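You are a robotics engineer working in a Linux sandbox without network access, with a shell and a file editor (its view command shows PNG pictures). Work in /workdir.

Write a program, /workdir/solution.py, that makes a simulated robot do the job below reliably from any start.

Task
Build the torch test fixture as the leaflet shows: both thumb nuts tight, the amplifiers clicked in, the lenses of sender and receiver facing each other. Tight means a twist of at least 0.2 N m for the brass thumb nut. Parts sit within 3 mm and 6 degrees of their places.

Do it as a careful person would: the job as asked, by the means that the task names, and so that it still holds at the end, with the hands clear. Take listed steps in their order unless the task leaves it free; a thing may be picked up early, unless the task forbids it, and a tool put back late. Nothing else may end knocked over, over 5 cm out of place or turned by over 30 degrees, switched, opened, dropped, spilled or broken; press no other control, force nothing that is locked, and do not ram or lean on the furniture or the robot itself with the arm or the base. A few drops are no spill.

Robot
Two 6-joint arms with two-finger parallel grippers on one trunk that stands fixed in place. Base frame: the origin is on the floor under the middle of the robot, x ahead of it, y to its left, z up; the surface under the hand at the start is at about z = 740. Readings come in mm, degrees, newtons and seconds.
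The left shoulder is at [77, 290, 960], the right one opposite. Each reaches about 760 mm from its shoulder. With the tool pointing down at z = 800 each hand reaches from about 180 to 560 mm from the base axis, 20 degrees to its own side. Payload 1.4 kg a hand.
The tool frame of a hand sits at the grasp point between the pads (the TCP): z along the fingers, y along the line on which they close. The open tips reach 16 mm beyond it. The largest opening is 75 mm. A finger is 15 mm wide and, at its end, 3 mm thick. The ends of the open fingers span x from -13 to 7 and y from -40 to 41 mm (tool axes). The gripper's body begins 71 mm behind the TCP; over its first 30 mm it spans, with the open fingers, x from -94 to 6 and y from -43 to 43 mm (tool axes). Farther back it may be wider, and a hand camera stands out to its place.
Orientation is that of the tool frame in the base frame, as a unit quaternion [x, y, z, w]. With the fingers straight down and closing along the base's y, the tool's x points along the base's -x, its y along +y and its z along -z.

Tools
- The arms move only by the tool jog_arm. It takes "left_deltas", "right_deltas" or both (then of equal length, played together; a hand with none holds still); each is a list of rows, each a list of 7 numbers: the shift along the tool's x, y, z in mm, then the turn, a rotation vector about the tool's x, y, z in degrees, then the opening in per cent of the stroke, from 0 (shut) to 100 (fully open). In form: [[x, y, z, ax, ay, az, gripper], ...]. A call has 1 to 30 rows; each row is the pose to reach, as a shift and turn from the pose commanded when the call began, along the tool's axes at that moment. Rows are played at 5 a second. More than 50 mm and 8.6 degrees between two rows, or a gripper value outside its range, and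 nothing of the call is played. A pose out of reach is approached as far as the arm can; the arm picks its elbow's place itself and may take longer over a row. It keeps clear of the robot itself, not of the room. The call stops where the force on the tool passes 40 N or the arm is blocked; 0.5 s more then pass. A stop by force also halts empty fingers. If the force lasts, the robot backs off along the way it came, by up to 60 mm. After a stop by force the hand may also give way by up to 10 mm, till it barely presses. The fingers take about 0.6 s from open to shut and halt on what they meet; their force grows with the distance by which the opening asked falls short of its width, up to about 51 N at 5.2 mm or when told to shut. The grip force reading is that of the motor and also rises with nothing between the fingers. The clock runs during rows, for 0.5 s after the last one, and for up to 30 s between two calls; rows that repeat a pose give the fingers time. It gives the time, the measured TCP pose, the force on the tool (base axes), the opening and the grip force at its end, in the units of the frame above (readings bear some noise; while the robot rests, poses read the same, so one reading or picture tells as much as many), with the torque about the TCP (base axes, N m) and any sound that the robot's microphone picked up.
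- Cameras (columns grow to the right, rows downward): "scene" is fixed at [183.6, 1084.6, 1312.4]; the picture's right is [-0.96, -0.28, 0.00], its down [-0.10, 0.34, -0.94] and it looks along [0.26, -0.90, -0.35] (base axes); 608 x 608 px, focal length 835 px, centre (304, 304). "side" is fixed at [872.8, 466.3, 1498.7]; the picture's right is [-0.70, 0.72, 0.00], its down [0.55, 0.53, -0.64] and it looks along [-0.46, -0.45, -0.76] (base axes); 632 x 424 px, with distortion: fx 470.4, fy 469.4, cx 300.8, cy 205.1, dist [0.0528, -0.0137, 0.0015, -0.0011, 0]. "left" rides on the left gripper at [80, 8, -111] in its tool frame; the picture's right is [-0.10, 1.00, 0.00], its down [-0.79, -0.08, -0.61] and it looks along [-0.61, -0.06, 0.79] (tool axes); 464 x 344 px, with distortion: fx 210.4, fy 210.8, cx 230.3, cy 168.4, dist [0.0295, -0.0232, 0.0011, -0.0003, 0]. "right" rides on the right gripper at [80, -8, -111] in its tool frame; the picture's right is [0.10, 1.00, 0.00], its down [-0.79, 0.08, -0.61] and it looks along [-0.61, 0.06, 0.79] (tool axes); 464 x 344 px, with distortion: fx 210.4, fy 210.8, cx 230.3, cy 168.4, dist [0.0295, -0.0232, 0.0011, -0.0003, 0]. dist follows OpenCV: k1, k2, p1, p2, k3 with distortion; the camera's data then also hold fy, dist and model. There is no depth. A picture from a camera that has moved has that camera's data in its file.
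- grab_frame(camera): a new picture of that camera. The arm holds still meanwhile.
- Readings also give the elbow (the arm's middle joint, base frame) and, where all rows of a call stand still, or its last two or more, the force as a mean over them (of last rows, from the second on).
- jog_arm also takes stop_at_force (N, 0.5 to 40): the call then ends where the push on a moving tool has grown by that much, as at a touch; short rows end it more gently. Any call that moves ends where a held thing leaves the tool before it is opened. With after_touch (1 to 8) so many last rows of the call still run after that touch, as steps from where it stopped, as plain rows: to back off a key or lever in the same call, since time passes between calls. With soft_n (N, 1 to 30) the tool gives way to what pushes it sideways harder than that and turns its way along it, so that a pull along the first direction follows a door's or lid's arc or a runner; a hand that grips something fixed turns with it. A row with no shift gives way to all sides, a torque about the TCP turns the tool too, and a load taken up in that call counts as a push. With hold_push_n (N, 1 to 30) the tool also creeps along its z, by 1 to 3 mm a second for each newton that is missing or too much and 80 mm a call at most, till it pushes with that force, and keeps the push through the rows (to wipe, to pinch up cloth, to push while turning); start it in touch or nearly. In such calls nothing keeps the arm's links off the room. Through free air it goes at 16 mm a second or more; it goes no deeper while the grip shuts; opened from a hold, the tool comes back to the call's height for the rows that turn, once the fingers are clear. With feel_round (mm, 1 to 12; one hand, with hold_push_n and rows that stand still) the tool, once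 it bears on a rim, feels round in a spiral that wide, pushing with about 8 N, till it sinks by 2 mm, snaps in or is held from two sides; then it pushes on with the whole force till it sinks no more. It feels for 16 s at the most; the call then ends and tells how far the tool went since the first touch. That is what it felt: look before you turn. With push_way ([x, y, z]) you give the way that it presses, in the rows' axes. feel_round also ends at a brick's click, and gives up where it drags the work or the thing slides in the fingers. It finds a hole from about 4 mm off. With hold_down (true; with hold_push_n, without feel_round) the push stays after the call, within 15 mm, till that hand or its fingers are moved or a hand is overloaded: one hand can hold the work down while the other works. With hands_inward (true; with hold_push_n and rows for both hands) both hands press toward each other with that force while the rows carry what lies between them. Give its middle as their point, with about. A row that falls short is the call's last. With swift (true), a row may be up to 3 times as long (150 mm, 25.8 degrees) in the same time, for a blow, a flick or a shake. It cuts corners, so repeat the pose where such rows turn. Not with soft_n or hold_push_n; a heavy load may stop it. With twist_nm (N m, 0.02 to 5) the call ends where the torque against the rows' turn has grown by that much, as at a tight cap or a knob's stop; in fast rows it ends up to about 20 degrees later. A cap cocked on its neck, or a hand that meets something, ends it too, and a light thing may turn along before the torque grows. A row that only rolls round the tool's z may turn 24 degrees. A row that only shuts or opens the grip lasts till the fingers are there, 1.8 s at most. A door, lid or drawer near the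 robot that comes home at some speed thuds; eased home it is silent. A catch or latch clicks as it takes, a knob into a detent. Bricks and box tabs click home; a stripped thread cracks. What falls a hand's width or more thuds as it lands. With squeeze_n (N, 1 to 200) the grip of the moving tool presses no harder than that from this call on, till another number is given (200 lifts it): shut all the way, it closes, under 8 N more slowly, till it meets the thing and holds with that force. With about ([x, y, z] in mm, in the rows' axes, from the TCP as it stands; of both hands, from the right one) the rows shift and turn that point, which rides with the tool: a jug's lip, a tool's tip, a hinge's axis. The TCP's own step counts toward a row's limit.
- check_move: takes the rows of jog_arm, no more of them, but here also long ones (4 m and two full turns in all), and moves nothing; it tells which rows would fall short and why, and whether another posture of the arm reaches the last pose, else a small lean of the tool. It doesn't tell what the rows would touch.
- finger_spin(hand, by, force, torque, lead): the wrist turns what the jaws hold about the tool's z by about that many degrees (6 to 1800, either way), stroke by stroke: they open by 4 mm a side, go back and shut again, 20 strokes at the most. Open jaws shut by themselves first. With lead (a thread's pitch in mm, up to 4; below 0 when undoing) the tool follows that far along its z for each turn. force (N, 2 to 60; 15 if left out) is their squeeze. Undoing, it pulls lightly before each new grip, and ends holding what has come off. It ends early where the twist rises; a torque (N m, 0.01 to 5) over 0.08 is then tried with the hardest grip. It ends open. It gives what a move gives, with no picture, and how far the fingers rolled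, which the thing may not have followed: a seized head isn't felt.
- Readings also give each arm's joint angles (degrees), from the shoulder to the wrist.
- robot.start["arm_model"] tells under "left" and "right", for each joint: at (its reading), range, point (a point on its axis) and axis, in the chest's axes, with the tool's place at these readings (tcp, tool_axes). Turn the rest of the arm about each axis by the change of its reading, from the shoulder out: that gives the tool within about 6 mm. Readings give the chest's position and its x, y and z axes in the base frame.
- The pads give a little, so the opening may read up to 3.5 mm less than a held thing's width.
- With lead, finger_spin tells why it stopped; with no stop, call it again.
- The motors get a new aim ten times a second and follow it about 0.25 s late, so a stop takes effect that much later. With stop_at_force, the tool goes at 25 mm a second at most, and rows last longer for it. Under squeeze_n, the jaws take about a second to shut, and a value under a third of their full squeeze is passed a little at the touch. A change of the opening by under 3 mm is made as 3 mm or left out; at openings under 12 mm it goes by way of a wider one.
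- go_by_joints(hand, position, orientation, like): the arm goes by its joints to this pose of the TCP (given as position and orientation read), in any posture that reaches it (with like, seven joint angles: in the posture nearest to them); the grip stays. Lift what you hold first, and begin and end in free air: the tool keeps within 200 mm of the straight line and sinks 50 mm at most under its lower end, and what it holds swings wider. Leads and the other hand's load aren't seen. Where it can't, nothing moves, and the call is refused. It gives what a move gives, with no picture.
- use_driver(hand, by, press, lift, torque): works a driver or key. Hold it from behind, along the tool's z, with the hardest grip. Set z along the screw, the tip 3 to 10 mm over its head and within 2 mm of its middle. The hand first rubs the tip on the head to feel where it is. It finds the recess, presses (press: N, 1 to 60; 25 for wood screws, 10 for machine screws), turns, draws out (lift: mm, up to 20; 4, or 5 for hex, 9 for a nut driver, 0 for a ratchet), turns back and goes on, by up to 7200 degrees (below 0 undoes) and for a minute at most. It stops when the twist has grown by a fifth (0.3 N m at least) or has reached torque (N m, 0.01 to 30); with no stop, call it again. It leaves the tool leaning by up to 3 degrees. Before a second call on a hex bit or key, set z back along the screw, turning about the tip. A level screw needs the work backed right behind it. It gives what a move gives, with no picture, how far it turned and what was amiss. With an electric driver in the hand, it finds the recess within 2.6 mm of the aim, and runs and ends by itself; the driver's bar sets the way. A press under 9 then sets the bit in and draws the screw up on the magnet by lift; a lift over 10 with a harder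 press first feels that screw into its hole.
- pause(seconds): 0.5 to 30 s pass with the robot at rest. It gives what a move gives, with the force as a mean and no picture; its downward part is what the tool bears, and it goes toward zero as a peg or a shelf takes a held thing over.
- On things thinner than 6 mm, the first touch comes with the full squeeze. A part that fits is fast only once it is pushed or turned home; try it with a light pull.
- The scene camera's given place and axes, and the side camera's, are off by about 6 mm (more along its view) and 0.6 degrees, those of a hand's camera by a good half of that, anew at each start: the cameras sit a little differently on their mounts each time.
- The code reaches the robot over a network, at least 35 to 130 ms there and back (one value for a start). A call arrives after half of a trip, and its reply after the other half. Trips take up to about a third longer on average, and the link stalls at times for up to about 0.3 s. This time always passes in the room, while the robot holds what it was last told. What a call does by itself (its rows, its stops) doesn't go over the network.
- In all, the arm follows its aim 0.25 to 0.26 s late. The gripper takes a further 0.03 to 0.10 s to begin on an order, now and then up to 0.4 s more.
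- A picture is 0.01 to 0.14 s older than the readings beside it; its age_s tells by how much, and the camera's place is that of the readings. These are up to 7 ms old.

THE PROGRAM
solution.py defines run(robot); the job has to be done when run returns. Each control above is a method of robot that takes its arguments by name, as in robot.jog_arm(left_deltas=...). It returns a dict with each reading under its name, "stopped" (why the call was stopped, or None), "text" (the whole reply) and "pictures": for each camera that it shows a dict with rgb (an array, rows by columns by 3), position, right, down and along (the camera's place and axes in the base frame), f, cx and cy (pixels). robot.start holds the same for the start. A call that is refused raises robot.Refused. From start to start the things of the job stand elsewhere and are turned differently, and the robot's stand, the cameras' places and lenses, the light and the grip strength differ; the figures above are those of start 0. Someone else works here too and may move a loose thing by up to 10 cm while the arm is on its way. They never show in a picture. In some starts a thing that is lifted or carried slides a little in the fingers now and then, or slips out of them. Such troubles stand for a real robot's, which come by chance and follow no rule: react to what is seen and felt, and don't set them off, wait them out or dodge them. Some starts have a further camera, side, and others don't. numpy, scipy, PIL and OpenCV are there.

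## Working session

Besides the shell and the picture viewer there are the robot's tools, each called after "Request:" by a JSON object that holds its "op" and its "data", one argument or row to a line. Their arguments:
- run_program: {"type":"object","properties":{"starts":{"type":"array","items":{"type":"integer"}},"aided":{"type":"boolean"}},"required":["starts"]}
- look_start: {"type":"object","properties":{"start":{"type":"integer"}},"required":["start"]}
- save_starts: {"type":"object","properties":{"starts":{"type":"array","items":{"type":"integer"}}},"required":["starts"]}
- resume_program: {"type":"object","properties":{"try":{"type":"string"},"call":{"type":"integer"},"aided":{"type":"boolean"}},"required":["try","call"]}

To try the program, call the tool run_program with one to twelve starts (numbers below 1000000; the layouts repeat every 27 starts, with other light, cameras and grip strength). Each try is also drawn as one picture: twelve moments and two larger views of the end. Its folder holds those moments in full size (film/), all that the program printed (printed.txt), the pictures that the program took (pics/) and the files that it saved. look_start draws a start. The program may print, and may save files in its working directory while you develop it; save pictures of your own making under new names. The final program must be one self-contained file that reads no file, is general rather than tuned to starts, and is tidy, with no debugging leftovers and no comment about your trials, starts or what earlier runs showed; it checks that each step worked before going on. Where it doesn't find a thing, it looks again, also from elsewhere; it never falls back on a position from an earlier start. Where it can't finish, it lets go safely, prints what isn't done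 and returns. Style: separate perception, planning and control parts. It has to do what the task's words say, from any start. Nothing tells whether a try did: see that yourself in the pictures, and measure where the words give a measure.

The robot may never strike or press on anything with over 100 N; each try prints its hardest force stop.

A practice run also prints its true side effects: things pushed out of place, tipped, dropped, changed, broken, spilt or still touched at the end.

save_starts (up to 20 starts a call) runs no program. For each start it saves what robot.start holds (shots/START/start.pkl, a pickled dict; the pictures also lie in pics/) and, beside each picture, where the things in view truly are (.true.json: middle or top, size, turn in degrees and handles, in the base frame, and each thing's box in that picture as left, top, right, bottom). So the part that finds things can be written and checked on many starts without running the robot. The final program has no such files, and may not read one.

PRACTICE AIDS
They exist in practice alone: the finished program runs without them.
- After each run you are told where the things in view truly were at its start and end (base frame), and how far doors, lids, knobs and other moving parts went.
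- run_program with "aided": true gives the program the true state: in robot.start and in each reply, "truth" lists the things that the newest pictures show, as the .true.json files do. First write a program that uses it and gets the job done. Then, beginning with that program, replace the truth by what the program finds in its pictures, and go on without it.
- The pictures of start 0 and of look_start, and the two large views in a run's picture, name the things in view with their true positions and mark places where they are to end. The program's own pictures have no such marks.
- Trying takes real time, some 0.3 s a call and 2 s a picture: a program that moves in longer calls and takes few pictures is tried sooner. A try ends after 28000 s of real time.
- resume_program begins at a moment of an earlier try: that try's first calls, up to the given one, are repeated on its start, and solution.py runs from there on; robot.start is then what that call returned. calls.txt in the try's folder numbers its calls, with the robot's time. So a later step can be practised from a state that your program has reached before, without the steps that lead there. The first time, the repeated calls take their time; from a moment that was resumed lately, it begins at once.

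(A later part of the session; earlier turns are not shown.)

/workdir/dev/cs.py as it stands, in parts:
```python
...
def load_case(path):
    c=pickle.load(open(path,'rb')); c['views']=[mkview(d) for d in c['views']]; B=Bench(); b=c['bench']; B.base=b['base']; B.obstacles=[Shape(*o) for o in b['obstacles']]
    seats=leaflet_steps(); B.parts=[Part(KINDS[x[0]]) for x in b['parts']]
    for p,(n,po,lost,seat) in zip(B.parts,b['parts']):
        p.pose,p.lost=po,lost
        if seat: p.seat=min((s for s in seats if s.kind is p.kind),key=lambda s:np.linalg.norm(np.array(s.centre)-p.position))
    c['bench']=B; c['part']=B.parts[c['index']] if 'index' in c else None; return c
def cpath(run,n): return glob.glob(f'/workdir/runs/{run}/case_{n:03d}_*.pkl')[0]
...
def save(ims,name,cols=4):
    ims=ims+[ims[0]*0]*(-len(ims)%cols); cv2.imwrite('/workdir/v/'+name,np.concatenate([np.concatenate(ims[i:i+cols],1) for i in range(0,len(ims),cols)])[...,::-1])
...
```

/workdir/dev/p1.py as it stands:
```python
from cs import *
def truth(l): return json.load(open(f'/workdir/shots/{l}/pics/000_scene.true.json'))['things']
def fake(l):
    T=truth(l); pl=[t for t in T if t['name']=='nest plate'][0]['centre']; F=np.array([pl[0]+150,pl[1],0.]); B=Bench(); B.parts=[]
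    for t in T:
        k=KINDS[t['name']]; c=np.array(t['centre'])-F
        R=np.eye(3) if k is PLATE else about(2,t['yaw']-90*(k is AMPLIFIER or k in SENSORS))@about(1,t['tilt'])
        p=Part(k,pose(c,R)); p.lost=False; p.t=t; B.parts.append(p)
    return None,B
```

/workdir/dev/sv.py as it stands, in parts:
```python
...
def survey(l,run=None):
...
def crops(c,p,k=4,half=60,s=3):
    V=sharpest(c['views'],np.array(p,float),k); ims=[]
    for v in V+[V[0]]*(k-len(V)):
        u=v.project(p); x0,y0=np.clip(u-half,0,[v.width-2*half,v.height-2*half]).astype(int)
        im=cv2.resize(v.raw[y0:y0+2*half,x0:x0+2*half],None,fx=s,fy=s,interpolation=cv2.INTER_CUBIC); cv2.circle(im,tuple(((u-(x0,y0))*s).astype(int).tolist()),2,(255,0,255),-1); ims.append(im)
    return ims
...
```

Request:
{"op": "run_program", "data": {
  "starts": [218,222,221,240,217,198,199,200,203,209],
  "aided": true
}}

```text
start 218: the program ran to its end; ended at 2169 s after 1135 calls; force stops 0; side effects: none; picture: runs/032_start218/film.png
truly, at the start (base frame, mm): buffer middle [245.0, 6.0, 750.0], turned -133.0 degrees; buffer middle [371.0, -120.0, 758.0], turned 108.0 degrees; buffer middle [252.0, -79.0, 750.0], turned -70.0 degrees; buffer middle [448.0, 93.0, 758.0], turned -89.0 degrees; nest plate middle [310.0, -90.0, 764.0], turned -90.0 degrees; barrel holder middle [618.0, 167.0, 761.0], turned -90.0 degrees; head nest middle [354.0, 50.0, 762.0], turned -93.0 degrees; setting gauge middle [338.0, -282.0, 794.0], turned 2.0 degrees; acrylic post middle [376.0, -184.0, 781.0], turned 91.0 degrees; beam sender middle [418.0, -277.0, 761.0], turned 96.0 degrees; acrylic post middle [289.0, -319.0, 781.0], turned -111.0 degrees; beam receiver middle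 [435.0, -393.0, 758.0], turned 13.0 degrees; brass thumb nut middle [561.0, -135.0, 753.0], turned 83.0 degrees; brass thumb nut middle [400.0, 210.0, 753.0], turned 11.0 degrees; fibre amplifier middle [558.0, -264.0, 751.0], turned -76.0 degrees; fibre amplifier middle [247.0, -276.0, 751.0], turned 98.0 degrees
truly, at the end (base frame, mm): buffer middle [458.0, 25.0, 772.0], turned -83.0 degrees; buffer middle [458.0, -125.0, 772.0], turned 92.0 degrees; buffer middle [493.0, 25.0, 772.0], turned -96.0 degrees; nest plate middle [476.0, -50.0, 786.0], turned -90.0 degrees; barrel holder middle [475.0, -23.0, 814.0], turned -102.0 degrees; head nest middle [475.0, -79.0, 792.0], turned -38.0 degrees; setting gauge middle [474.0, -23.0, 841.0], turned 10.0 degrees; acrylic post middle [427.0, -190.0, 795.0], turned 90.0 degrees; beam sender middle [430.0, -190.0, 829.0], turned -90.0 degrees; acrylic post middle [493.0, -190.0, 795.0], turned -89.0 degrees; beam receiver middle [489.0, -189.0, 829.0], turned 91.0 degrees; brass thumb nut middle [493.0, -125.0, 799.0], turned 31.0 degrees; brass thumb nut middle [459.0, 25.0, 799.0], turned 78.0 degrees; fibre amplifier middle [418.0, -75.0, 776.0], turned 90.0 degrees; fibre amplifier middle [418.0, -5.0, 776.0], turned 90.0 degrees; teal work t-shirt middle [383.0, 407.0, 770.0], its own corners (two of the hem, then the upper outer ends) [[323.0, 406.0, 741.0], [400.0, 469.0, 746.0], [455.0, 505.0, 741.0], [282.0, 445.0, 741.0]], the middle of its top edge [472.0, 503.0, 745.0], 19% lying open
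Trying again: the fingers did not close on the brass thumb nut as they should
Trying again: the beam sender is not where it was
The fixture is built.

start 222: the program ran to its end; ended at 2465 s after 1297 calls; force stops 0; side effects: none; picture: runs/032_start222/film.png
truly, at the start (base frame, mm): buffer middle [194.0, 351.0, 747.0], turned 90.0 degrees; buffer middle [196.0, 197.0, 750.0], turned -128.0 degrees; buffer middle [411.0, 271.0, 758.0], turned 139.0 degrees; buffer middle [462.0, 394.0, 758.0], turned 115.0 degrees; nest plate middle [260.0, 110.0, 764.0], turned -90.0 degrees; barrel holder middle [285.0, 251.0, 784.0], turned 145.0 degrees; head nest middle [212.0, 272.0, 762.0], turned 109.0 degrees; setting gauge middle [536.0, -6.0, 756.0], turned 90.0 degrees; acrylic post middle [342.0, -64.0, 781.0], turned -143.0 degrees; beam sender middle [189.0, -123.0, 756.0], turned -80.0 degrees; acrylic post middle [547.0, 158.0, 749.0], turned 126.0 degrees; beam receiver middle [323.0, 35.0, 761.0], turned 34.0 degrees; brass thumb nut middle [489.0, 313.0, 757.0], turned 18.0 degrees; brass thumb nut middle [403.0, 416.0, 753.0], turned -4.0 degrees; fibre amplifier middle [421.0, -110.0, 755.0], turned -97.0 degrees; fibre amplifier middle [372.0, -145.0, 755.0], turned -135.0 degrees
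truly, at the end (base frame, mm): buffer middle [409.0, 225.0, 772.0], turned -112.0 degrees; buffer middle [443.0, 225.0, 772.0], turned 54.0 degrees; buffer middle [409.0, 76.0, 772.0], turned 104.0 degrees; nest plate middle [426.0, 151.0, 786.0], turned -90.0 degrees; barrel holder middle [425.0, 178.0, 814.0], turned 102.0 degrees; head nest middle [426.0, 123.0, 792.0], turned 132.0 degrees; setting gauge middle [425.0, 178.0, 841.0], turned -168.0 degrees; acrylic post middle [443.0, 11.0, 795.0], turned -90.0 degrees; beam sender middle [380.0, 11.0, 829.0], turned -90.0 degrees; acrylic post middle [377.0, 11.0, 795.0], turned -90.0 degrees; beam receiver middle [440.0, 11.0, 829.0], turned 90.0 degrees; brass thumb nut middle [409.0, 225.0, 799.0], turned -31.0 degrees; brass thumb nut middle [443.0, 75.0, 799.0], turned 136.0 degrees; fibre amplifier middle [368.0, 125.0, 776.0], turned 90.0 degrees; fibre amplifier middle [368.0, 195.0, 776.0], turned 90.0 degrees; red work t-shirt middle [380.0, -388.0, 764.0], its own corners (two of the hem, then the upper outer ends) [[578.0, -380.0, 742.0], [455.0, -353.0, 742.0], [439.0, -292.0, 756.0], [570.0, -482.0, 741.0]], the middle of its top edge [386.0, -354.0, 741.0], 20% lying open
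Trying again: the fibre amplifier is not where it was
The fixture is built.

start 221: the program ran to its end; ended at 2051 s after 1106 calls; force stops 0; side effects: none; picture: runs/032_start221/film.png
truly, at the start (base frame, mm): buffer middle [313.0, 143.0, 758.0], turned -109.0 degrees; buffer middle [214.0, 239.0, 758.0], turned -99.0 degrees; buffer middle [348.0, 222.0, 758.0], turned -124.0 degrees; buffer middle [310.0, 183.0, 758.0], turned -102.0 degrees; nest plate middle [260.0, 10.0, 764.0], turned -90.0 degrees; barrel holder middle [412.0, 246.0, 784.0], turned -69.0 degrees; head nest middle [224.0, 155.0, 762.0], turned 146.0 degrees; setting gauge middle [227.0, -240.0, 794.0], turned -35.0 degrees; acrylic post middle [485.0, -185.0, 781.0], turned 57.0 degrees; beam sender middle [219.0, -119.0, 761.0], turned 110.0 degrees; acrylic post middle [374.0, -189.0, 781.0], turned 66.0 degrees; beam receiver middle [395.0, -274.0, 761.0], turned -10.0 degrees; brass thumb nut middle [499.0, -18.0, 750.0], turned -7.0 degrees; brass thumb nut middle [532.0, 288.0, 749.0], turned -134.0 degrees; fibre amplifier middle [319.0, -115.0, 755.0], turned 124.0 degrees; fibre amplifier middle [322.0, 41.0, 755.0], turned -88.0 degrees
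truly, at the end (base frame, mm): buffer middle [408.0, -25.0, 772.0], turned 142.0 degrees; buffer middle [409.0, 125.0, 772.0], turned -42.0 degrees; buffer middle [443.0, 125.0, 772.0], turned -42.0 degrees; nest plate middle [426.0, 50.0, 786.0], turned -90.0 degrees; barrel holder middle [425.0, 79.0, 814.0], turned -146.0 degrees; head nest middle [425.0, 23.0, 792.0], turned 103.0 degrees; setting gauge middle [425.0, 79.0, 841.0], turned 10.0 degrees; acrylic post middle [377.0, -89.0, 795.0], turned 0.0 degrees; beam sender middle [380.0, -89.0, 829.0], turned -90.0 degrees; acrylic post middle [443.0, -89.0, 795.0], turned 90.0 degrees; beam receiver middle [440.0, -90.0, 829.0], turned 90.0 degrees; brass thumb nut middle [409.0, 125.0, 799.0], turned -75.0 degrees; brass thumb nut middle [443.0, -25.0, 799.0], turned -151.0 degrees; fibre amplifier middle [368.0, 95.0, 776.0], turned -90.0 degrees; fibre amplifier middle [368.0, 25.0, 776.0], turned -90.0 degrees; teal work t-shirt middle [333.0, 507.0, 770.0], its own corners (two of the hem, then the upper outer ends) [[273.0, 506.0, 741.0], [350.0, 570.0, 746.0], [405.0, 605.0, 741.0], [232.0, 545.0, 741.0]], the middle of its top edge [422.0, 603.0, 745.0], 19% lying open
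Trying again: the buffer is not where it was
Trying again: the brass thumb nut does not sit in its place
The fixture is built.

start 240: the program ran to its end; ended at 2053 s after 1071 calls; force stops 0; side effects: none; picture: runs/032_start240/film.png
truly, at the start (base frame, mm): buffer middle [202.0, 111.0, 750.0], turned -118.0 degrees; buffer middle [322.0, 155.0, 758.0], turned -152.0 degrees; buffer middle [503.0, 21.0, 750.0], turned 23.0 degrees; buffer middle [220.0, 326.0, 758.0], turned -92.0 degrees; nest plate middle [260.0, 60.0, 764.0], turned -90.0 degrees; barrel holder middle [307.0, 348.0, 784.0], turned -38.0 degrees; head nest middle [260.0, 203.0, 762.0], turned -90.0 degrees; setting gauge middle [304.0, -165.0, 794.0], turned -40.0 degrees; acrylic post middle [252.0, -244.0, 773.0], turned -42.0 degrees; beam sender middle [185.0, -18.0, 753.0], turned 61.0 degrees; acrylic post middle [321.0, -23.0, 781.0], turned 157.0 degrees; beam receiver middle [389.0, -154.0, 761.0], turned -170.0 degrees; brass thumb nut middle [398.0, 245.0, 757.0], turned -180.0 degrees; brass thumb nut middle [509.0, 329.0, 753.0], turned -84.0 degrees; fibre amplifier middle [201.0, -82.0, 753.0], turned 161.0 degrees; fibre amplifier middle [351.0, -237.0, 753.0], turned -79.0 degrees
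truly, at the end (base frame, mm): buffer middle [409.0, 176.0, 772.0], turned 17.0 degrees; buffer middle [443.0, 175.0, 772.0], turned -121.0 degrees; nest plate middle [426.0, 100.0, 786.0], turned -90.0 degrees; barrel holder middle [426.0, 128.0, 814.0], turned -105.0 degrees; head nest middle [426.0, 72.0, 792.0], turned -151.0 degrees; setting gauge middle [425.0, 129.0, 841.0], turned -8.0 degrees; acrylic post middle [377.0, -40.0, 795.0], turned 0.0 degrees; beam sender middle [381.0, -40.0, 829.0], turned -90.0 degrees; acrylic post middle [443.0, -39.0, 795.0], turned 90.0 degrees; beam receiver middle [440.0, -39.0, 829.0], turned 90.0 degrees; brass thumb nut middle [409.0, 176.0, 799.0], turned 138.0 degrees; brass thumb nut middle [443.0, 25.0, 799.0], turned 159.0 degrees; fibre amplifier middle [368.0, 146.0, 776.0], turned -90.0 degrees; fibre amplifier middle [368.0, 76.0, 776.0], turned -89.0 degrees; red work t-shirt middle [380.0, -438.0, 764.0], its own corners (two of the hem, then the upper outer ends) [[578.0, -430.0, 742.0], [455.0, -403.0, 742.0], [439.0, -342.0, 756.0], [570.0, -532.0, 741.0]], the middle of its top edge [386.0, -404.0, 741.0], 20% lying open; teal work t-shirt middle [333.0, 557.0, 770.0], its own corners (two of the hem, then the upper outer ends) [[273.0, 556.0, 741.0], [350.0, 620.0, 746.0], [405.0, 655.0, 741.0], [232.0, 595.0, 741.0]], the middle of its top edge [422.0, 653.0, 745.0], 19% lying open
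Trying again: there is no clear way
The fixture is built.

start 217: the program ran to its end; ended at 2268 s after 1189 calls; force stops 0; side effects: none; picture: runs/032_start217/film.png
truly, at the start (base frame, mm): buffer middle [544.0, 213.0, 750.0], turned 93.0 degrees; buffer middle [347.0, 180.0, 750.0], turned 179.0 degrees; buffer middle [593.0, 100.0, 758.0], turned -122.0 degrees; buffer middle [535.0, 123.0, 758.0], turned -2.0 degrees; nest plate middle [410.0, -90.0, 764.0], turned -90.0 degrees; barrel holder middle [601.0, 184.0, 784.0], turned -107.0 degrees; head nest middle [410.0, 53.0, 762.0], turned -90.0 degrees; setting gauge middle [470.0, -361.0, 794.0], turned -13.0 degrees; acrylic post middle [683.0, -294.0, 749.0], turned 87.0 degrees; beam sender middle [355.0, -377.0, 757.0], turned 42.0 degrees; acrylic post middle [689.0, -323.0, 749.0], turned 97.0 degrees; beam receiver middle [345.0, -67.0, 757.0], turned 46.0 degrees; brass thumb nut middle [649.0, 33.0, 750.0], turned 105.0 degrees; brass thumb nut middle [468.0, 159.0, 757.0], turned -164.0 degrees; fibre amplifier middle [554.0, -342.0, 755.0], turned -101.0 degrees; fibre amplifier middle [345.0, -295.0, 752.0], turned 172.0 degrees
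truly, at the end (base frame, mm): buffer middle [559.0, -125.0, 772.0], turned 166.0 degrees; buffer middle [559.0, 25.0, 772.0], turned -135.0 degrees; buffer middle [594.0, 25.0, 772.0], turned 21.0 degrees; nest plate middle [576.0, -51.0, 786.0], turned -90.0 degrees; barrel holder middle [576.0, -23.0, 814.0], turned -125.0 degrees; head nest middle [576.0, -79.0, 792.0], turned -121.0 degrees; setting gauge middle [576.0, -24.0, 841.0], turned 20.0 degrees; acrylic post middle [593.0, -190.0, 795.0], turned 90.0 degrees; beam sender middle [531.0, -190.0, 829.0], turned -89.0 degrees; acrylic post middle [528.0, -190.0, 795.0], turned 0.0 degrees; beam receiver middle [590.0, -190.0, 829.0], turned 91.0 degrees; brass thumb nut middle [594.0, -125.0, 799.0], turned 38.0 degrees; brass thumb nut middle [560.0, 25.0, 799.0], turned 141.0 degrees; fibre amplifier middle [519.0, -5.0, 776.0], turned 90.0 degrees; fibre amplifier middle [519.0, -75.0, 776.0], turned 90.0 degrees; teal work t-shirt middle [483.0, 407.0, 770.0], its own corners (two of the hem, then the upper outer ends) [[423.0, 406.0, 741.0], [500.0, 469.0, 746.0], [555.0, 505.0, 741.0], [382.0, 445.0, 741.0]], the middle of its top edge [572.0, 503.0, 745.0], 19% lying open
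The fixture is built.

start 198: the program ran to its end; ended at 2456 s after 1302 calls; force stops 0; side effects: none; picture: runs/032_start198/film.png
truly, at the start (base frame, mm): buffer middle [294.0, 244.0, 747.0], turned 91.0 degrees; buffer middle [299.0, 327.0, 750.0], turned 20.0 degrees; buffer middle [428.0, 41.0, 758.0], turned 109.0 degrees; buffer middle [578.0, 251.0, 758.0], turned 142.0 degrees; nest plate middle [360.0, 60.0, 764.0], turned -90.0 degrees; barrel holder middle [522.0, 335.0, 784.0], turned -72.0 degrees; head nest middle [521.0, 251.0, 762.0], turned -69.0 degrees; setting gauge middle [426.0, -199.0, 794.0], turned 50.0 degrees; acrylic post middle [411.0, -8.0, 781.0], turned 179.0 degrees; beam sender middle [371.0, -113.0, 761.0], turned -46.0 degrees; acrylic post middle [532.0, -103.0, 781.0], turned -1.0 degrees; beam receiver middle [613.0, -117.0, 753.0], turned -166.0 degrees; brass thumb nut middle [394.0, 221.0, 757.0], turned -25.0 degrees; brass thumb nut middle [627.0, 114.0, 749.0], turned 106.0 degrees; fibre amplifier middle [295.0, 128.0, 751.0], turned 79.0 degrees; fibre amplifier middle [294.0, 33.0, 751.0], turned -75.0 degrees
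truly, at the end (base frame, mm): buffer middle [509.0, 175.0, 772.0], turned 89.0 degrees; buffer middle [543.0, 175.0, 772.0], turned 102.0 degrees; buffer middle [509.0, 25.0, 772.0], turned 151.0 degrees; nest plate middle [525.0, 100.0, 786.0], turned -90.0 degrees; barrel holder middle [525.0, 129.0, 814.0], turned -130.0 degrees; head nest middle [525.0, 73.0, 792.0], turned -102.0 degrees; setting gauge middle [525.0, 129.0, 841.0], turned 72.0 degrees; acrylic post middle [477.0, -40.0, 795.0], turned -180.0 degrees; beam sender middle [480.0, -39.0, 829.0], turned -90.0 degrees; acrylic post middle [543.0, -40.0, 795.0], turned 0.0 degrees; beam receiver middle [540.0, -39.0, 829.0], turned 90.0 degrees; brass thumb nut middle [509.0, 175.0, 799.0], turned -83.0 degrees; brass thumb nut middle [543.0, 25.0, 799.0], turned 68.0 degrees; fibre amplifier middle [468.0, 75.0, 776.0], turned 90.0 degrees; fibre amplifier middle [468.0, 145.0, 776.0], turned 90.0 degrees; red work t-shirt middle [480.0, -438.0, 764.0], its own corners (two of the hem, then the upper outer ends) [[678.0, -430.0, 742.0], [555.0, -403.0, 742.0], [539.0, -342.0, 756.0], [670.0, -532.0, 741.0]], the middle of its top edge [486.0, -404.0, 741.0], 20% lying open
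Trying again: the buffer is not where it was
Trying again: the fingers do not get down to the part
Trying again: stopped in row 6 (left hand): the held thing left the tool; the commanded pose is now the measured one
The fixture is built.

start 199: the program ran to its end; ended at 2087 s after 1099 calls; force stops 0; side effects: none; picture: runs/032_start199/film.png
truly, at the start (base frame, mm): buffer middle [499.0, 245.0, 758.0], turned -125.0 degrees; buffer middle [342.0, 80.0, 747.0], turned -99.0 degrees; buffer middle [610.0, 128.0, 758.0], turned 11.0 degrees; buffer middle [390.0, 176.0, 758.0], turned 57.0 degrees; nest plate middle [410.0, -40.0, 764.0], turned -90.0 degrees; barrel holder middle [443.0, 234.0, 784.0], turned -115.0 degrees; head nest middle [431.0, 111.0, 762.0], turned 154.0 degrees; setting gauge middle [547.0, -325.0, 794.0], turned -10.0 degrees; acrylic post middle [428.0, -317.0, 781.0], turned 81.0 degrees; beam sender middle [568.0, -217.0, 761.0], turned 17.0 degrees; acrylic post middle [365.0, -283.0, 781.0], turned 117.0 degrees; beam receiver middle [384.0, -234.0, 761.0], turned -167.0 degrees; brass thumb nut middle [653.0, 246.0, 749.0], turned 111.0 degrees; brass thumb nut middle [552.0, 130.0, 757.0], turned 53.0 degrees; fibre amplifier middle [375.0, -343.0, 752.0], turned -144.0 degrees; fibre amplifier middle [464.0, -222.0, 755.0], turned 65.0 degrees
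truly, at the end (base frame, mm): buffer middle [499.0, 245.0, 758.0], turned -125.0 degrees; buffer middle [559.0, 74.0, 772.0], turned 112.0 degrees; buffer middle [593.0, 75.0, 772.0], turned 12.0 degrees; buffer middle [559.0, -75.0, 772.0], turned 25.0 degrees; nest plate middle [577.0, 0.0, 786.0], turned -90.0 degrees; barrel holder middle [576.0, 27.0, 814.0], turned -137.0 degrees; head nest middle [576.0, -29.0, 792.0], turned 126.0 degrees; setting gauge middle [576.0, 27.0, 841.0], turned 19.0 degrees; acrylic post middle [593.0, -140.0, 795.0], turned 91.0 degrees; beam sender middle [530.0, -140.0, 829.0], turned -90.0 degrees; acrylic post middle [527.0, -140.0, 795.0], turned 90.0 degrees; beam receiver middle [590.0, -140.0, 829.0], turned 91.0 degrees; brass thumb nut middle [593.0, -75.0, 799.0], turned -48.0 degrees; brass thumb nut middle [559.0, 75.0, 799.0], turned 10.0 degrees; fibre amplifier middle [518.0, 45.0, 776.0], turned 90.0 degrees; fibre amplifier middle [518.0, -25.0, 776.0], turned 90.0 degrees
Trying again: no hand can get hold of the buffer
Trying again: no hand can get hold of the buffer
Trying again: no hand can get hold of the buffer
Trying again: no hand can get hold of the buffer
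Trying again: no hand can get hold of the buffer
Trying again: no hand can get hold of the buffer
Trying again: no hand can get hold of the buffer
Trying again: no hand can get hold of the buffer
Trying again: the fingers do not get down to the part
The fixture is built.

start 200: the program ran to its end; ended at 2483 s after 1347 calls; force stops 0; side effects: none; picture: runs/032_start200/film.png
truly, at the start (base frame, mm): buffer middle [356.0, 292.0, 758.0], turned 25.0 degrees; buffer middle [370.0, 143.0, 758.0], turned 15.0 degrees; buffer middle [530.0, 234.0, 758.0], turned -143.0 degrees; buffer middle [418.0, 336.0, 758.0], turned -122.0 degrees; nest plate middle [310.0, 60.0, 764.0], turned -90.0 degrees; barrel holder middle [503.0, 327.0, 784.0], turned 96.0 degrees; head nest middle [249.0, -77.0, 758.0], turned -169.0 degrees; setting gauge middle [436.0, -135.0, 794.0], turned 129.0 degrees; acrylic post middle [247.0, -157.0, 773.0], turned -4.0 degrees; beam sender middle [562.0, -136.0, 753.0], turned -103.0 degrees; acrylic post middle [386.0, -168.0, 781.0], turned -124.0 degrees; beam receiver middle [243.0, -8.0, 757.0], turned 147.0 degrees; brass thumb nut middle [246.0, 272.0, 749.0], turned -58.0 degrees; brass thumb nut middle [466.0, 267.0, 757.0], turned 116.0 degrees; fibre amplifier middle [524.0, -218.0, 755.0], turned 62.0 degrees; fibre amplifier middle [320.0, -246.0, 752.0], turned 131.0 degrees
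truly, at the end (base frame, mm): buffer middle [459.0, 25.0, 772.0], turned -113.0 degrees; buffer middle [493.0, 176.0, 772.0], turned 82.0 degrees; buffer middle [460.0, 175.0, 772.0], turned -168.0 degrees; nest plate middle [476.0, 100.0, 786.0], turned -90.0 degrees; barrel holder middle [476.0, 128.0, 814.0], turned 35.0 degrees; head nest middle [476.0, 72.0, 792.0], turned -71.0 degrees; setting gauge middle [476.0, 129.0, 841.0], turned 161.0 degrees; acrylic post middle [428.0, -39.0, 795.0], turned 0.0 degrees; beam sender middle [431.0, -39.0, 829.0], turned -90.0 degrees; acrylic post middle [494.0, -39.0, 795.0], turned -180.0 degrees; beam receiver middle [491.0, -39.0, 829.0], turned 90.0 degrees; brass thumb nut middle [494.0, 25.0, 799.0], turned -5.0 degrees; brass thumb nut middle [460.0, 175.0, 799.0], turned 92.0 degrees; fibre amplifier middle [419.0, 145.0, 776.0], turned -91.0 degrees; fibre amplifier middle [419.0, 75.0, 776.0], turned -90.0 degrees; red work t-shirt middle [430.0, -438.0, 764.0], its own corners (two of the hem, then the upper outer ends) [[628.0, -430.0, 742.0], [505.0, -402.0, 742.0], [489.0, -342.0, 756.0], [620.0, -532.0, 741.0]], the middle of its top edge [436.0, -404.0, 741.0], 20% lying open
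Trying again: the buffer is not where it was
Trying again: a move fell short
Trying again: the fingers did not close on the beam receiver as they should
Trying again: the arm did not arrive
The fixture is built.

start 203: the program ran to its end; ended at 2083 s after 1070 calls; force stops 0; side effects: none; picture: runs/032_start203/film.png
truly, at the start (base frame, mm): buffer middle [302.0, 270.0, 750.0], turned 5.0 degrees; buffer middle [394.0, 373.0, 758.0], turned -67.0 degrees; buffer middle [374.0, 243.0, 758.0], turned -141.0 degrees; buffer middle [430.0, 291.0, 758.0], turned 96.0 degrees; nest plate middle [360.0, 110.0, 764.0], turned -90.0 degrees; barrel holder middle [656.0, 327.0, 761.0], turned -84.0 degrees; head nest middle [522.0, 330.0, 762.0], turned -53.0 degrees; setting gauge middle [376.0, -152.0, 794.0], turned 77.0 degrees; acrylic post middle [400.0, -222.0, 749.0], turned 64.0 degrees; beam sender middle [419.0, 19.0, 761.0], turned 167.0 degrees; acrylic post middle [517.0, -113.0, 781.0], turned -118.0 degrees; beam receiver middle [294.0, 101.0, 757.0], turned -137.0 degrees; brass thumb nut middle [453.0, 345.0, 757.0], turned 56.0 degrees; brass thumb nut middle [296.0, 360.0, 749.0], turned -19.0 degrees; fibre amplifier middle [444.0, -68.0, 755.0], turned -38.0 degrees; fibre amplifier middle [322.0, -35.0, 755.0], turned 78.0 degrees
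truly, at the end (base frame, mm): buffer middle [509.0, 75.0, 772.0], turned -79.0 degrees; buffer middle [509.0, 225.0, 772.0], turned -127.0 degrees; buffer middle [542.0, 225.0, 772.0], turned 78.0 degrees; nest plate middle [526.0, 149.0, 786.0], turned -90.0 degrees; barrel holder middle [525.0, 178.0, 814.0], turned -92.0 degrees; head nest middle [525.0, 121.0, 792.0], turned -57.0 degrees; setting gauge middle [525.0, 178.0, 841.0], turned 113.0 degrees; acrylic post middle [477.0, 10.0, 795.0], turned 0.0 degrees; beam sender middle [480.0, 10.0, 829.0], turned -90.0 degrees; acrylic post middle [543.0, 10.0, 795.0], turned -180.0 degrees; beam receiver middle [540.0, 10.0, 829.0], turned 90.0 degrees; brass thumb nut middle [509.0, 225.0, 799.0], turned -16.0 degrees; brass thumb nut middle [543.0, 75.0, 799.0], turned -40.0 degrees; fibre amplifier middle [468.0, 195.0, 776.0], turned -90.0 degrees; fibre amplifier middle [468.0, 125.0, 776.0], turned 90.0 degrees; red work t-shirt middle [480.0, -388.0, 764.0], its own corners (two of the hem, then the upper outer ends) [[678.0, -380.0, 742.0], [555.0, -353.0, 742.0], [539.0, -292.0, 756.0], [670.0, -482.0, 741.0]], the middle of its top edge [486.0, -354.0, 741.0], 20% lying open
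Trying again: stopped in row 5 (left hand): the held thing left the tool; the commanded pose is now the measured one
The fixture is built.

start 209: the program ran to its end; ended at 2952 s after 1598 calls; force stops 0; side effects: none; picture: runs/032_start209/film.png
truly, at the start (base frame, mm): buffer middle [550.0, 346.0, 750.0], turned -2.0 degrees; buffer middle [262.0, 342.0, 758.0], turned -52.0 degrees; buffer middle [372.0, 143.0, 758.0], turned 49.0 degrees; buffer middle [240.0, 76.0, 747.0], turned -89.0 degrees; nest plate middle [310.0, 110.0, 764.0], turned -90.0 degrees; barrel holder middle [413.0, 342.0, 784.0], turned 166.0 degrees; head nest middle [538.0, 292.0, 762.0], turned -86.0 degrees; setting gauge middle [380.0, -71.0, 794.0], turned 13.0 degrees; acrylic post middle [438.0, -163.0, 781.0], turned -149.0 degrees; beam sender middle [568.0, 146.0, 753.0], turned -81.0 degrees; acrylic post middle [286.0, -145.0, 781.0], turned 98.0 degrees; beam receiver middle [273.0, -46.0, 761.0], turned -87.0 degrees; brass thumb nut middle [467.0, 285.0, 757.0], turned -8.0 degrees; brass thumb nut middle [239.0, 251.0, 753.0], turned -93.0 degrees; fibre amplifier middle [281.0, -92.0, 755.0], turned 33.0 degrees; fibre amplifier middle [542.0, -188.0, 753.0], turned 93.0 degrees
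truly, at the end (base frame, mm): buffer middle [459.0, 225.0, 772.0], turned -20.0 degrees; buffer middle [459.0, 75.0, 772.0], turned 164.0 degrees; buffer middle [493.0, 225.0, 772.0], turned 23.0 degrees; nest plate middle [476.0, 150.0, 786.0], turned -90.0 degrees; barrel holder middle [476.0, 178.0, 814.0], turned 87.0 degrees; head nest middle [476.0, 122.0, 792.0], turned -175.0 degrees; setting gauge middle [475.0, 178.0, 841.0], turned 49.0 degrees; acrylic post middle [427.0, 11.0, 795.0], turned -180.0 degrees; beam sender middle [431.0, 10.0, 829.0], turned -90.0 degrees; acrylic post middle [494.0, 11.0, 795.0], turned 180.0 degrees; beam receiver middle [490.0, 10.0, 829.0], turned 90.0 degrees; brass thumb nut middle [459.0, 225.0, 799.0], turned -77.0 degrees; brass thumb nut middle [493.0, 75.0, 799.0], turned -93.0 degrees; fibre amplifier middle [418.0, 125.0, 776.0], turned -90.0 degrees; fibre amplifier middle [418.0, 195.0, 776.0], turned -90.0 degrees; red work t-shirt middle [432.0, -386.0, 764.0], its own corners (two of the hem, then the upper outer ends) [[630.0, -381.0, 742.0], [508.0, -353.0, 742.0], [495.0, -290.0, 757.0], [620.0, -482.0, 741.0]], the middle of its top edge [436.0, -354.0, 741.0], 20% lying open
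Trying again: stopped in row 7 (left hand): the held thing left the tool; the commanded pose is now the measured one
Trying again: the brass thumb nut does not go in
The fixture is built.
```

```bash
cd /workdir; cat dev/det.out; sed -n 1,75p runs/032_start199/log.txt | cut -c1-190
```

```text
 0 gaug(b0.90 linf) post(b0.86 linf) ampl(b1.14 l23 T96/80) t=56
 1 gaug(b0.92 linf) post(b0.89 linf) post(b0.83 linf) t=49
 2 gaug(b0.72 linf) nut(b1.15 l1 T139/90) t=50
 3 t=48
 4 MISS buffer[ 60. 312. 747.]T90 send(b1.62 l2 T91/0) FALSE buff[ -76. -385.  754.]b0.93 t=113
 5 t=109
 6 post(b0.94 linf) t=362
 7 post(b0.68 linf) t=407
 8 post(b0.92 linf) t=237
 9 gaug(b0.86 linf) rece(b0.92 l9) nut(b1.08 l4 T0/180) t=219
10 MISS buffer[-61. 285. 758.]T0 FALSE buff[ -79. -386.  751.]b0.97 t=158
11 nest(b1.14 l10 T13/27) gaug(b0.90 linf) send(b1.44 l2 T111/67) t=171
12 post(b0.93 linf) nut(b0.97 l17 T81/51) t=123
13 buff(b1.11 linf T17/0) gaug(b0.91 linf) t=104
14 gaug(b0.83 linf) post(b0.89 linf) t=89
15 t=79
16 t=73
17 gaug(b0.94 linf) t=87
18 t=83
19 send(b1.41 l3 T87/0) post(b0.72 linf) t=73
20 buff(b1.22 linf T14/0) gaug(b0.93 linf) t=64
21 gaug(b0.86 linf) t=71
22 gaug(b0.83 linf) t=70
23 hold(b0.94 l8 T57/81) gaug(b0.78 linf) post(b0.94 linf) t=69
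24 gaug(b0.90 linf) send(b1.43 l6 T116/67) t=54
25 gaug(b0.86 linf) send(b1.26 l1 T97/0) t=63
26 post(b0.94 linf) t=55
calibrate left True 11111111 58.6
calibrate right True 11111111 120.9
leaflet [282 -97.9 828] case 1
left mount [-1.0 0.6 4.1] off [0.6 -0.2 0.7 -1.8 2.7 0.2]
right mount [-2.5 2.1 1.8] off [0.5 0.3 -0.3 -1.4 1.8 -0.5]
  plat ([-150 0.1 764] 1.9 99 TRUE[-0.0 -0.1 0.2] t0/0 y-90)
  nest ([-129 152 764] 1.36 99 TRUE[0.4 -0.7 -1.6] t0/1 y154)
  send ([9.0 -180 761] 1.96 12.89 TRUE[-0.1 0.3 -0.0] t0/0 y17)
  rece ([-178 -191 761] 1.38 9.86 TRUE[1.0 -0.1 -0.0] t0/0 y-167)
  ampl ([-95.5 -182 755] 1.46 99 TRUE[-0.5 0.4 -0.0] t90/90 y65)
  ampl ([-185 -303 753] 1.46 49.06 TRUE[0.3 0.5 -0.7] t79/78 y-144)
  nut ([94.0 287 749] 1.22 25.36 TRUE[-1.0 -0.9 -0.0] t0/0 y111)
  nut ([-7.6 170 757] 1.72 32.34 TRUE[-0.4 -0.4 -0.1] t0/0 y53)
  buff ([-219 120 748] 1.3 99 TRUE[0.9 -0.3 -1.0] t90/90 y-99)
  buff ([-171 216 758] 1.46 99 TRUE[0.6 -0.4 -0.0] t0/0 y57)
  buff ([50.4 168 758] 1.63 99 TRUE[-0.4 -0.4 -0.0] t0/0 y11)
  buff ([-77.7 -386 751] 0.99 99 TRUE[-140 506 -4.5] t90/83 y-99)
  gaug ([-12.4 -285 794] 1.01 99 TRUE[-0.6 0.2 -0.0] t0/0 y-10)
  hold ([-117 274 784] 1.77 70.36 TRUE[0.1 -0.1 -0.0] t0/0 y-115)
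  post ([-195 -243 781] 1.25 99 TRUE[0.4 0.3 -0.0] t0/0 y117)
  post ([-132 -278 781] 1.29 99 TRUE[-0.0 0.6 -0.0] t0/0 y81)
SET UP 120.9 (scene side) | wall 489 cpu 79 rob 89 pic 19/19
== buff [-1.0 -35.0] t 121 call 66 | wall 509 cpu 85 rob 89 pic 19/19
  sight#2 buff Rss b 1.36 sh 0.59 lead 99 moved [0.4 -0.1 -0.0] 0 TRUE[0.2 -0.2 0.0] t0/0 y57
 pick right [-170 216 758] cost 2.42 tilt 30 w 16  
  at grasp [0.7 -1.7 -0.2] [-0.2 0.2 -0.3] n 3
  held#3 1 [-0.5 0.1 -1.2 0.0 1.4 -0.0] TRUE[0.9 0.5 -0.3] t1/1 y56
  holding 14.8 None
  held#4 1 [0.0 -0.1 0.4 -0.0 0.8 0.0] TRUE[-0.2 -0.3 0.7] t3/1 y24
 carried True to [-1.0 -35.0 772] tilt 33 over 16.27
  peck 1 trim [-0.3 0.0 0.1] 1 down 791.66 end [0.9 1.1 10.2 0.5 -1.8 -0.2] sag [0.0 0.0 0.0] c 87
  sink 1 [0.9 1.5 32.6 0.7 -1.9 -0.1] of 31 n 1
  sight#5 buff Rss b 1.25 sh 0.38 lead 99 moved [0.5 0.5 -0.5] 0 TRUE[-0.5 -0.5 0.5] t0/0 y25
 SEATED buff [0.3 0.3 0.0] 0 TRUE[0.0 0.0 0.0] t0/0 y25
== buff [33.0 115] t 191 call 94 | wall 604 cpu 93 rob 146 pic 27/29
  sight#6 buff Lss b 1.49 sh 0.61 lead 99 moved [0.1 -0.3 0.0] 0 TRUE[-0.5 -0.1 -0.0] t0/0 y11
 pick left [50.5 168 758] cost 2.59 tilt 35 w 16  
  at grasp [-0.8 1.6 -1.4] [0.1 0.4 0.2] n 4
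  held#7 1 [-0.4 0.1 -0.8 -0.0 0.6 0.0] TRUE[0.0 0.0 -0.6] t1/1 y8
  holding 14 None
  held#8 1 [0.3 0.0 0.1 0.0 1.5 -0.0] TRUE[-0.1 -0.7 -0.3] t1/1 y12
 carried True to [33.0 115 772] tilt 37 over 9.26
  peck 1 trim [-1.1 0.2 -0.0] 3 down 793.68 end [1.7 0.6 9.6 -0.8 -1.8 -0.3] sag [-0.1 0.0 0.0] c 121
  sink 1 [2.4 1.1 32.7 -0.7 -2.0 -0.2] of 31 n 1
  sight#9 buff Lss b 1.3 sh 0.43 lead 99 moved [0.7 0.2 -0.2] 0 TRUE[-0.7 -0.2 0.2] t0/0 y11
 SEATED buff [0.4 0.1 0.0] 0 TRUE[0.0 0.0 0.0] t0/0 y11
== buff [-1.0 115] t 248 call 128 | wall 703 cpu 100 rob 222 pic 35/39
  sight#10 buff Rss b 1.32 sh 0.41 lead 99 moved [0.6 0.7 -0.0] 1 TRUE[0.3 -1.1 -1.0] t90/90 y-99
 pick right [-218 121 748] cost 3.57 tilt 35 w 16  
  at grasp [0.9 1.3 1.8] [0.1 -0.1 -0.2] n 5
  held#11 1 [-0.3 0.2 -0.7 -0.0 0.1 -0.0] TRUE[0.5 -1.7 -0.4] t90/90 y-99
  holding 13.8 None
  held#12 1 [0.3 -0.2 0.2 0.1 -0.2 -0.1] TRUE[-0.8 -0.6 0.1] t1/179 y112
 carried True to [-1.0 115 772] tilt 56 over 8.89
  peck 1 trim [1.6 0.6 0.2] 3 down 805.95 end [2.0 -0.5 3.0 0.5 0.3 -0.3] sag [-0.1 -0.0 -0.0] c 157
  sink 1 [1.1 0.3 45.3 0.5 0.4 -0.2] of 43 n 1
  sight#13 buff Rss b 1.22 sh 0.36 lead 99 moved [0.3 0.4 0.5] 0 TRUE[-0.3 -1.4 -0.5] t0/180 y112
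 SEATED buff [0.2 0.2 0.0] 0 TRUE[0.0 -1.0 0.0] t0/0 y112
== buff [33.0 -35.0] t 318 call 164 | wall 809 cpu 105 rob 309 pic 42/49
!! Trying again: no hand can get hold of the buffer 318
 recover 317.9
== buff [33.0 -35.0] t 322 call 165 | wall 813 cpu 106 rob 312 pic 42/49
!! Trying again: no hand can get hold of the buffer 322
 recover 321.5
== buff [33.0 -35.0] t 324 call 166 | wall 818 cpu 107 rob 315 pic 42/49
!! Trying again: no hand can get hold of the buffer 324
 recover 324.3
== buff [33.0 -35.0] t 327 call 167 | wall 824 cpu 109 rob 317 pic 42/49
!! Trying again: no hand can get hold of the buffer 327
 recover 327.2
== buff [33.0 -35.0] t 330 call 168 | wall 829 cpu 110 rob 319 pic 42/49
!! Trying again: no hand can get hold of the buffer 330
 recover 330.1
== buff [33.0 -35.0] t 333 call 169 | wall 834 cpu 111 rob 321 pic 42/49
!! Trying again: no hand can get hold of the buffer 333
```

```bash
cd /workdir/dev; export OMP_NUM_THREADS=1; cat > x1.py <<'E'
from sv import *
c=load_case(cpath('032_start199',1))
ims=crops(c,(-77.7,-386,751),4,60,3)
c=survey(4); ims+=crops(c,(-77.7,-386,751),4,60,3)
save(ims,'t7.png',4)
E
python3 x1.py
```

```text
(no output)
```

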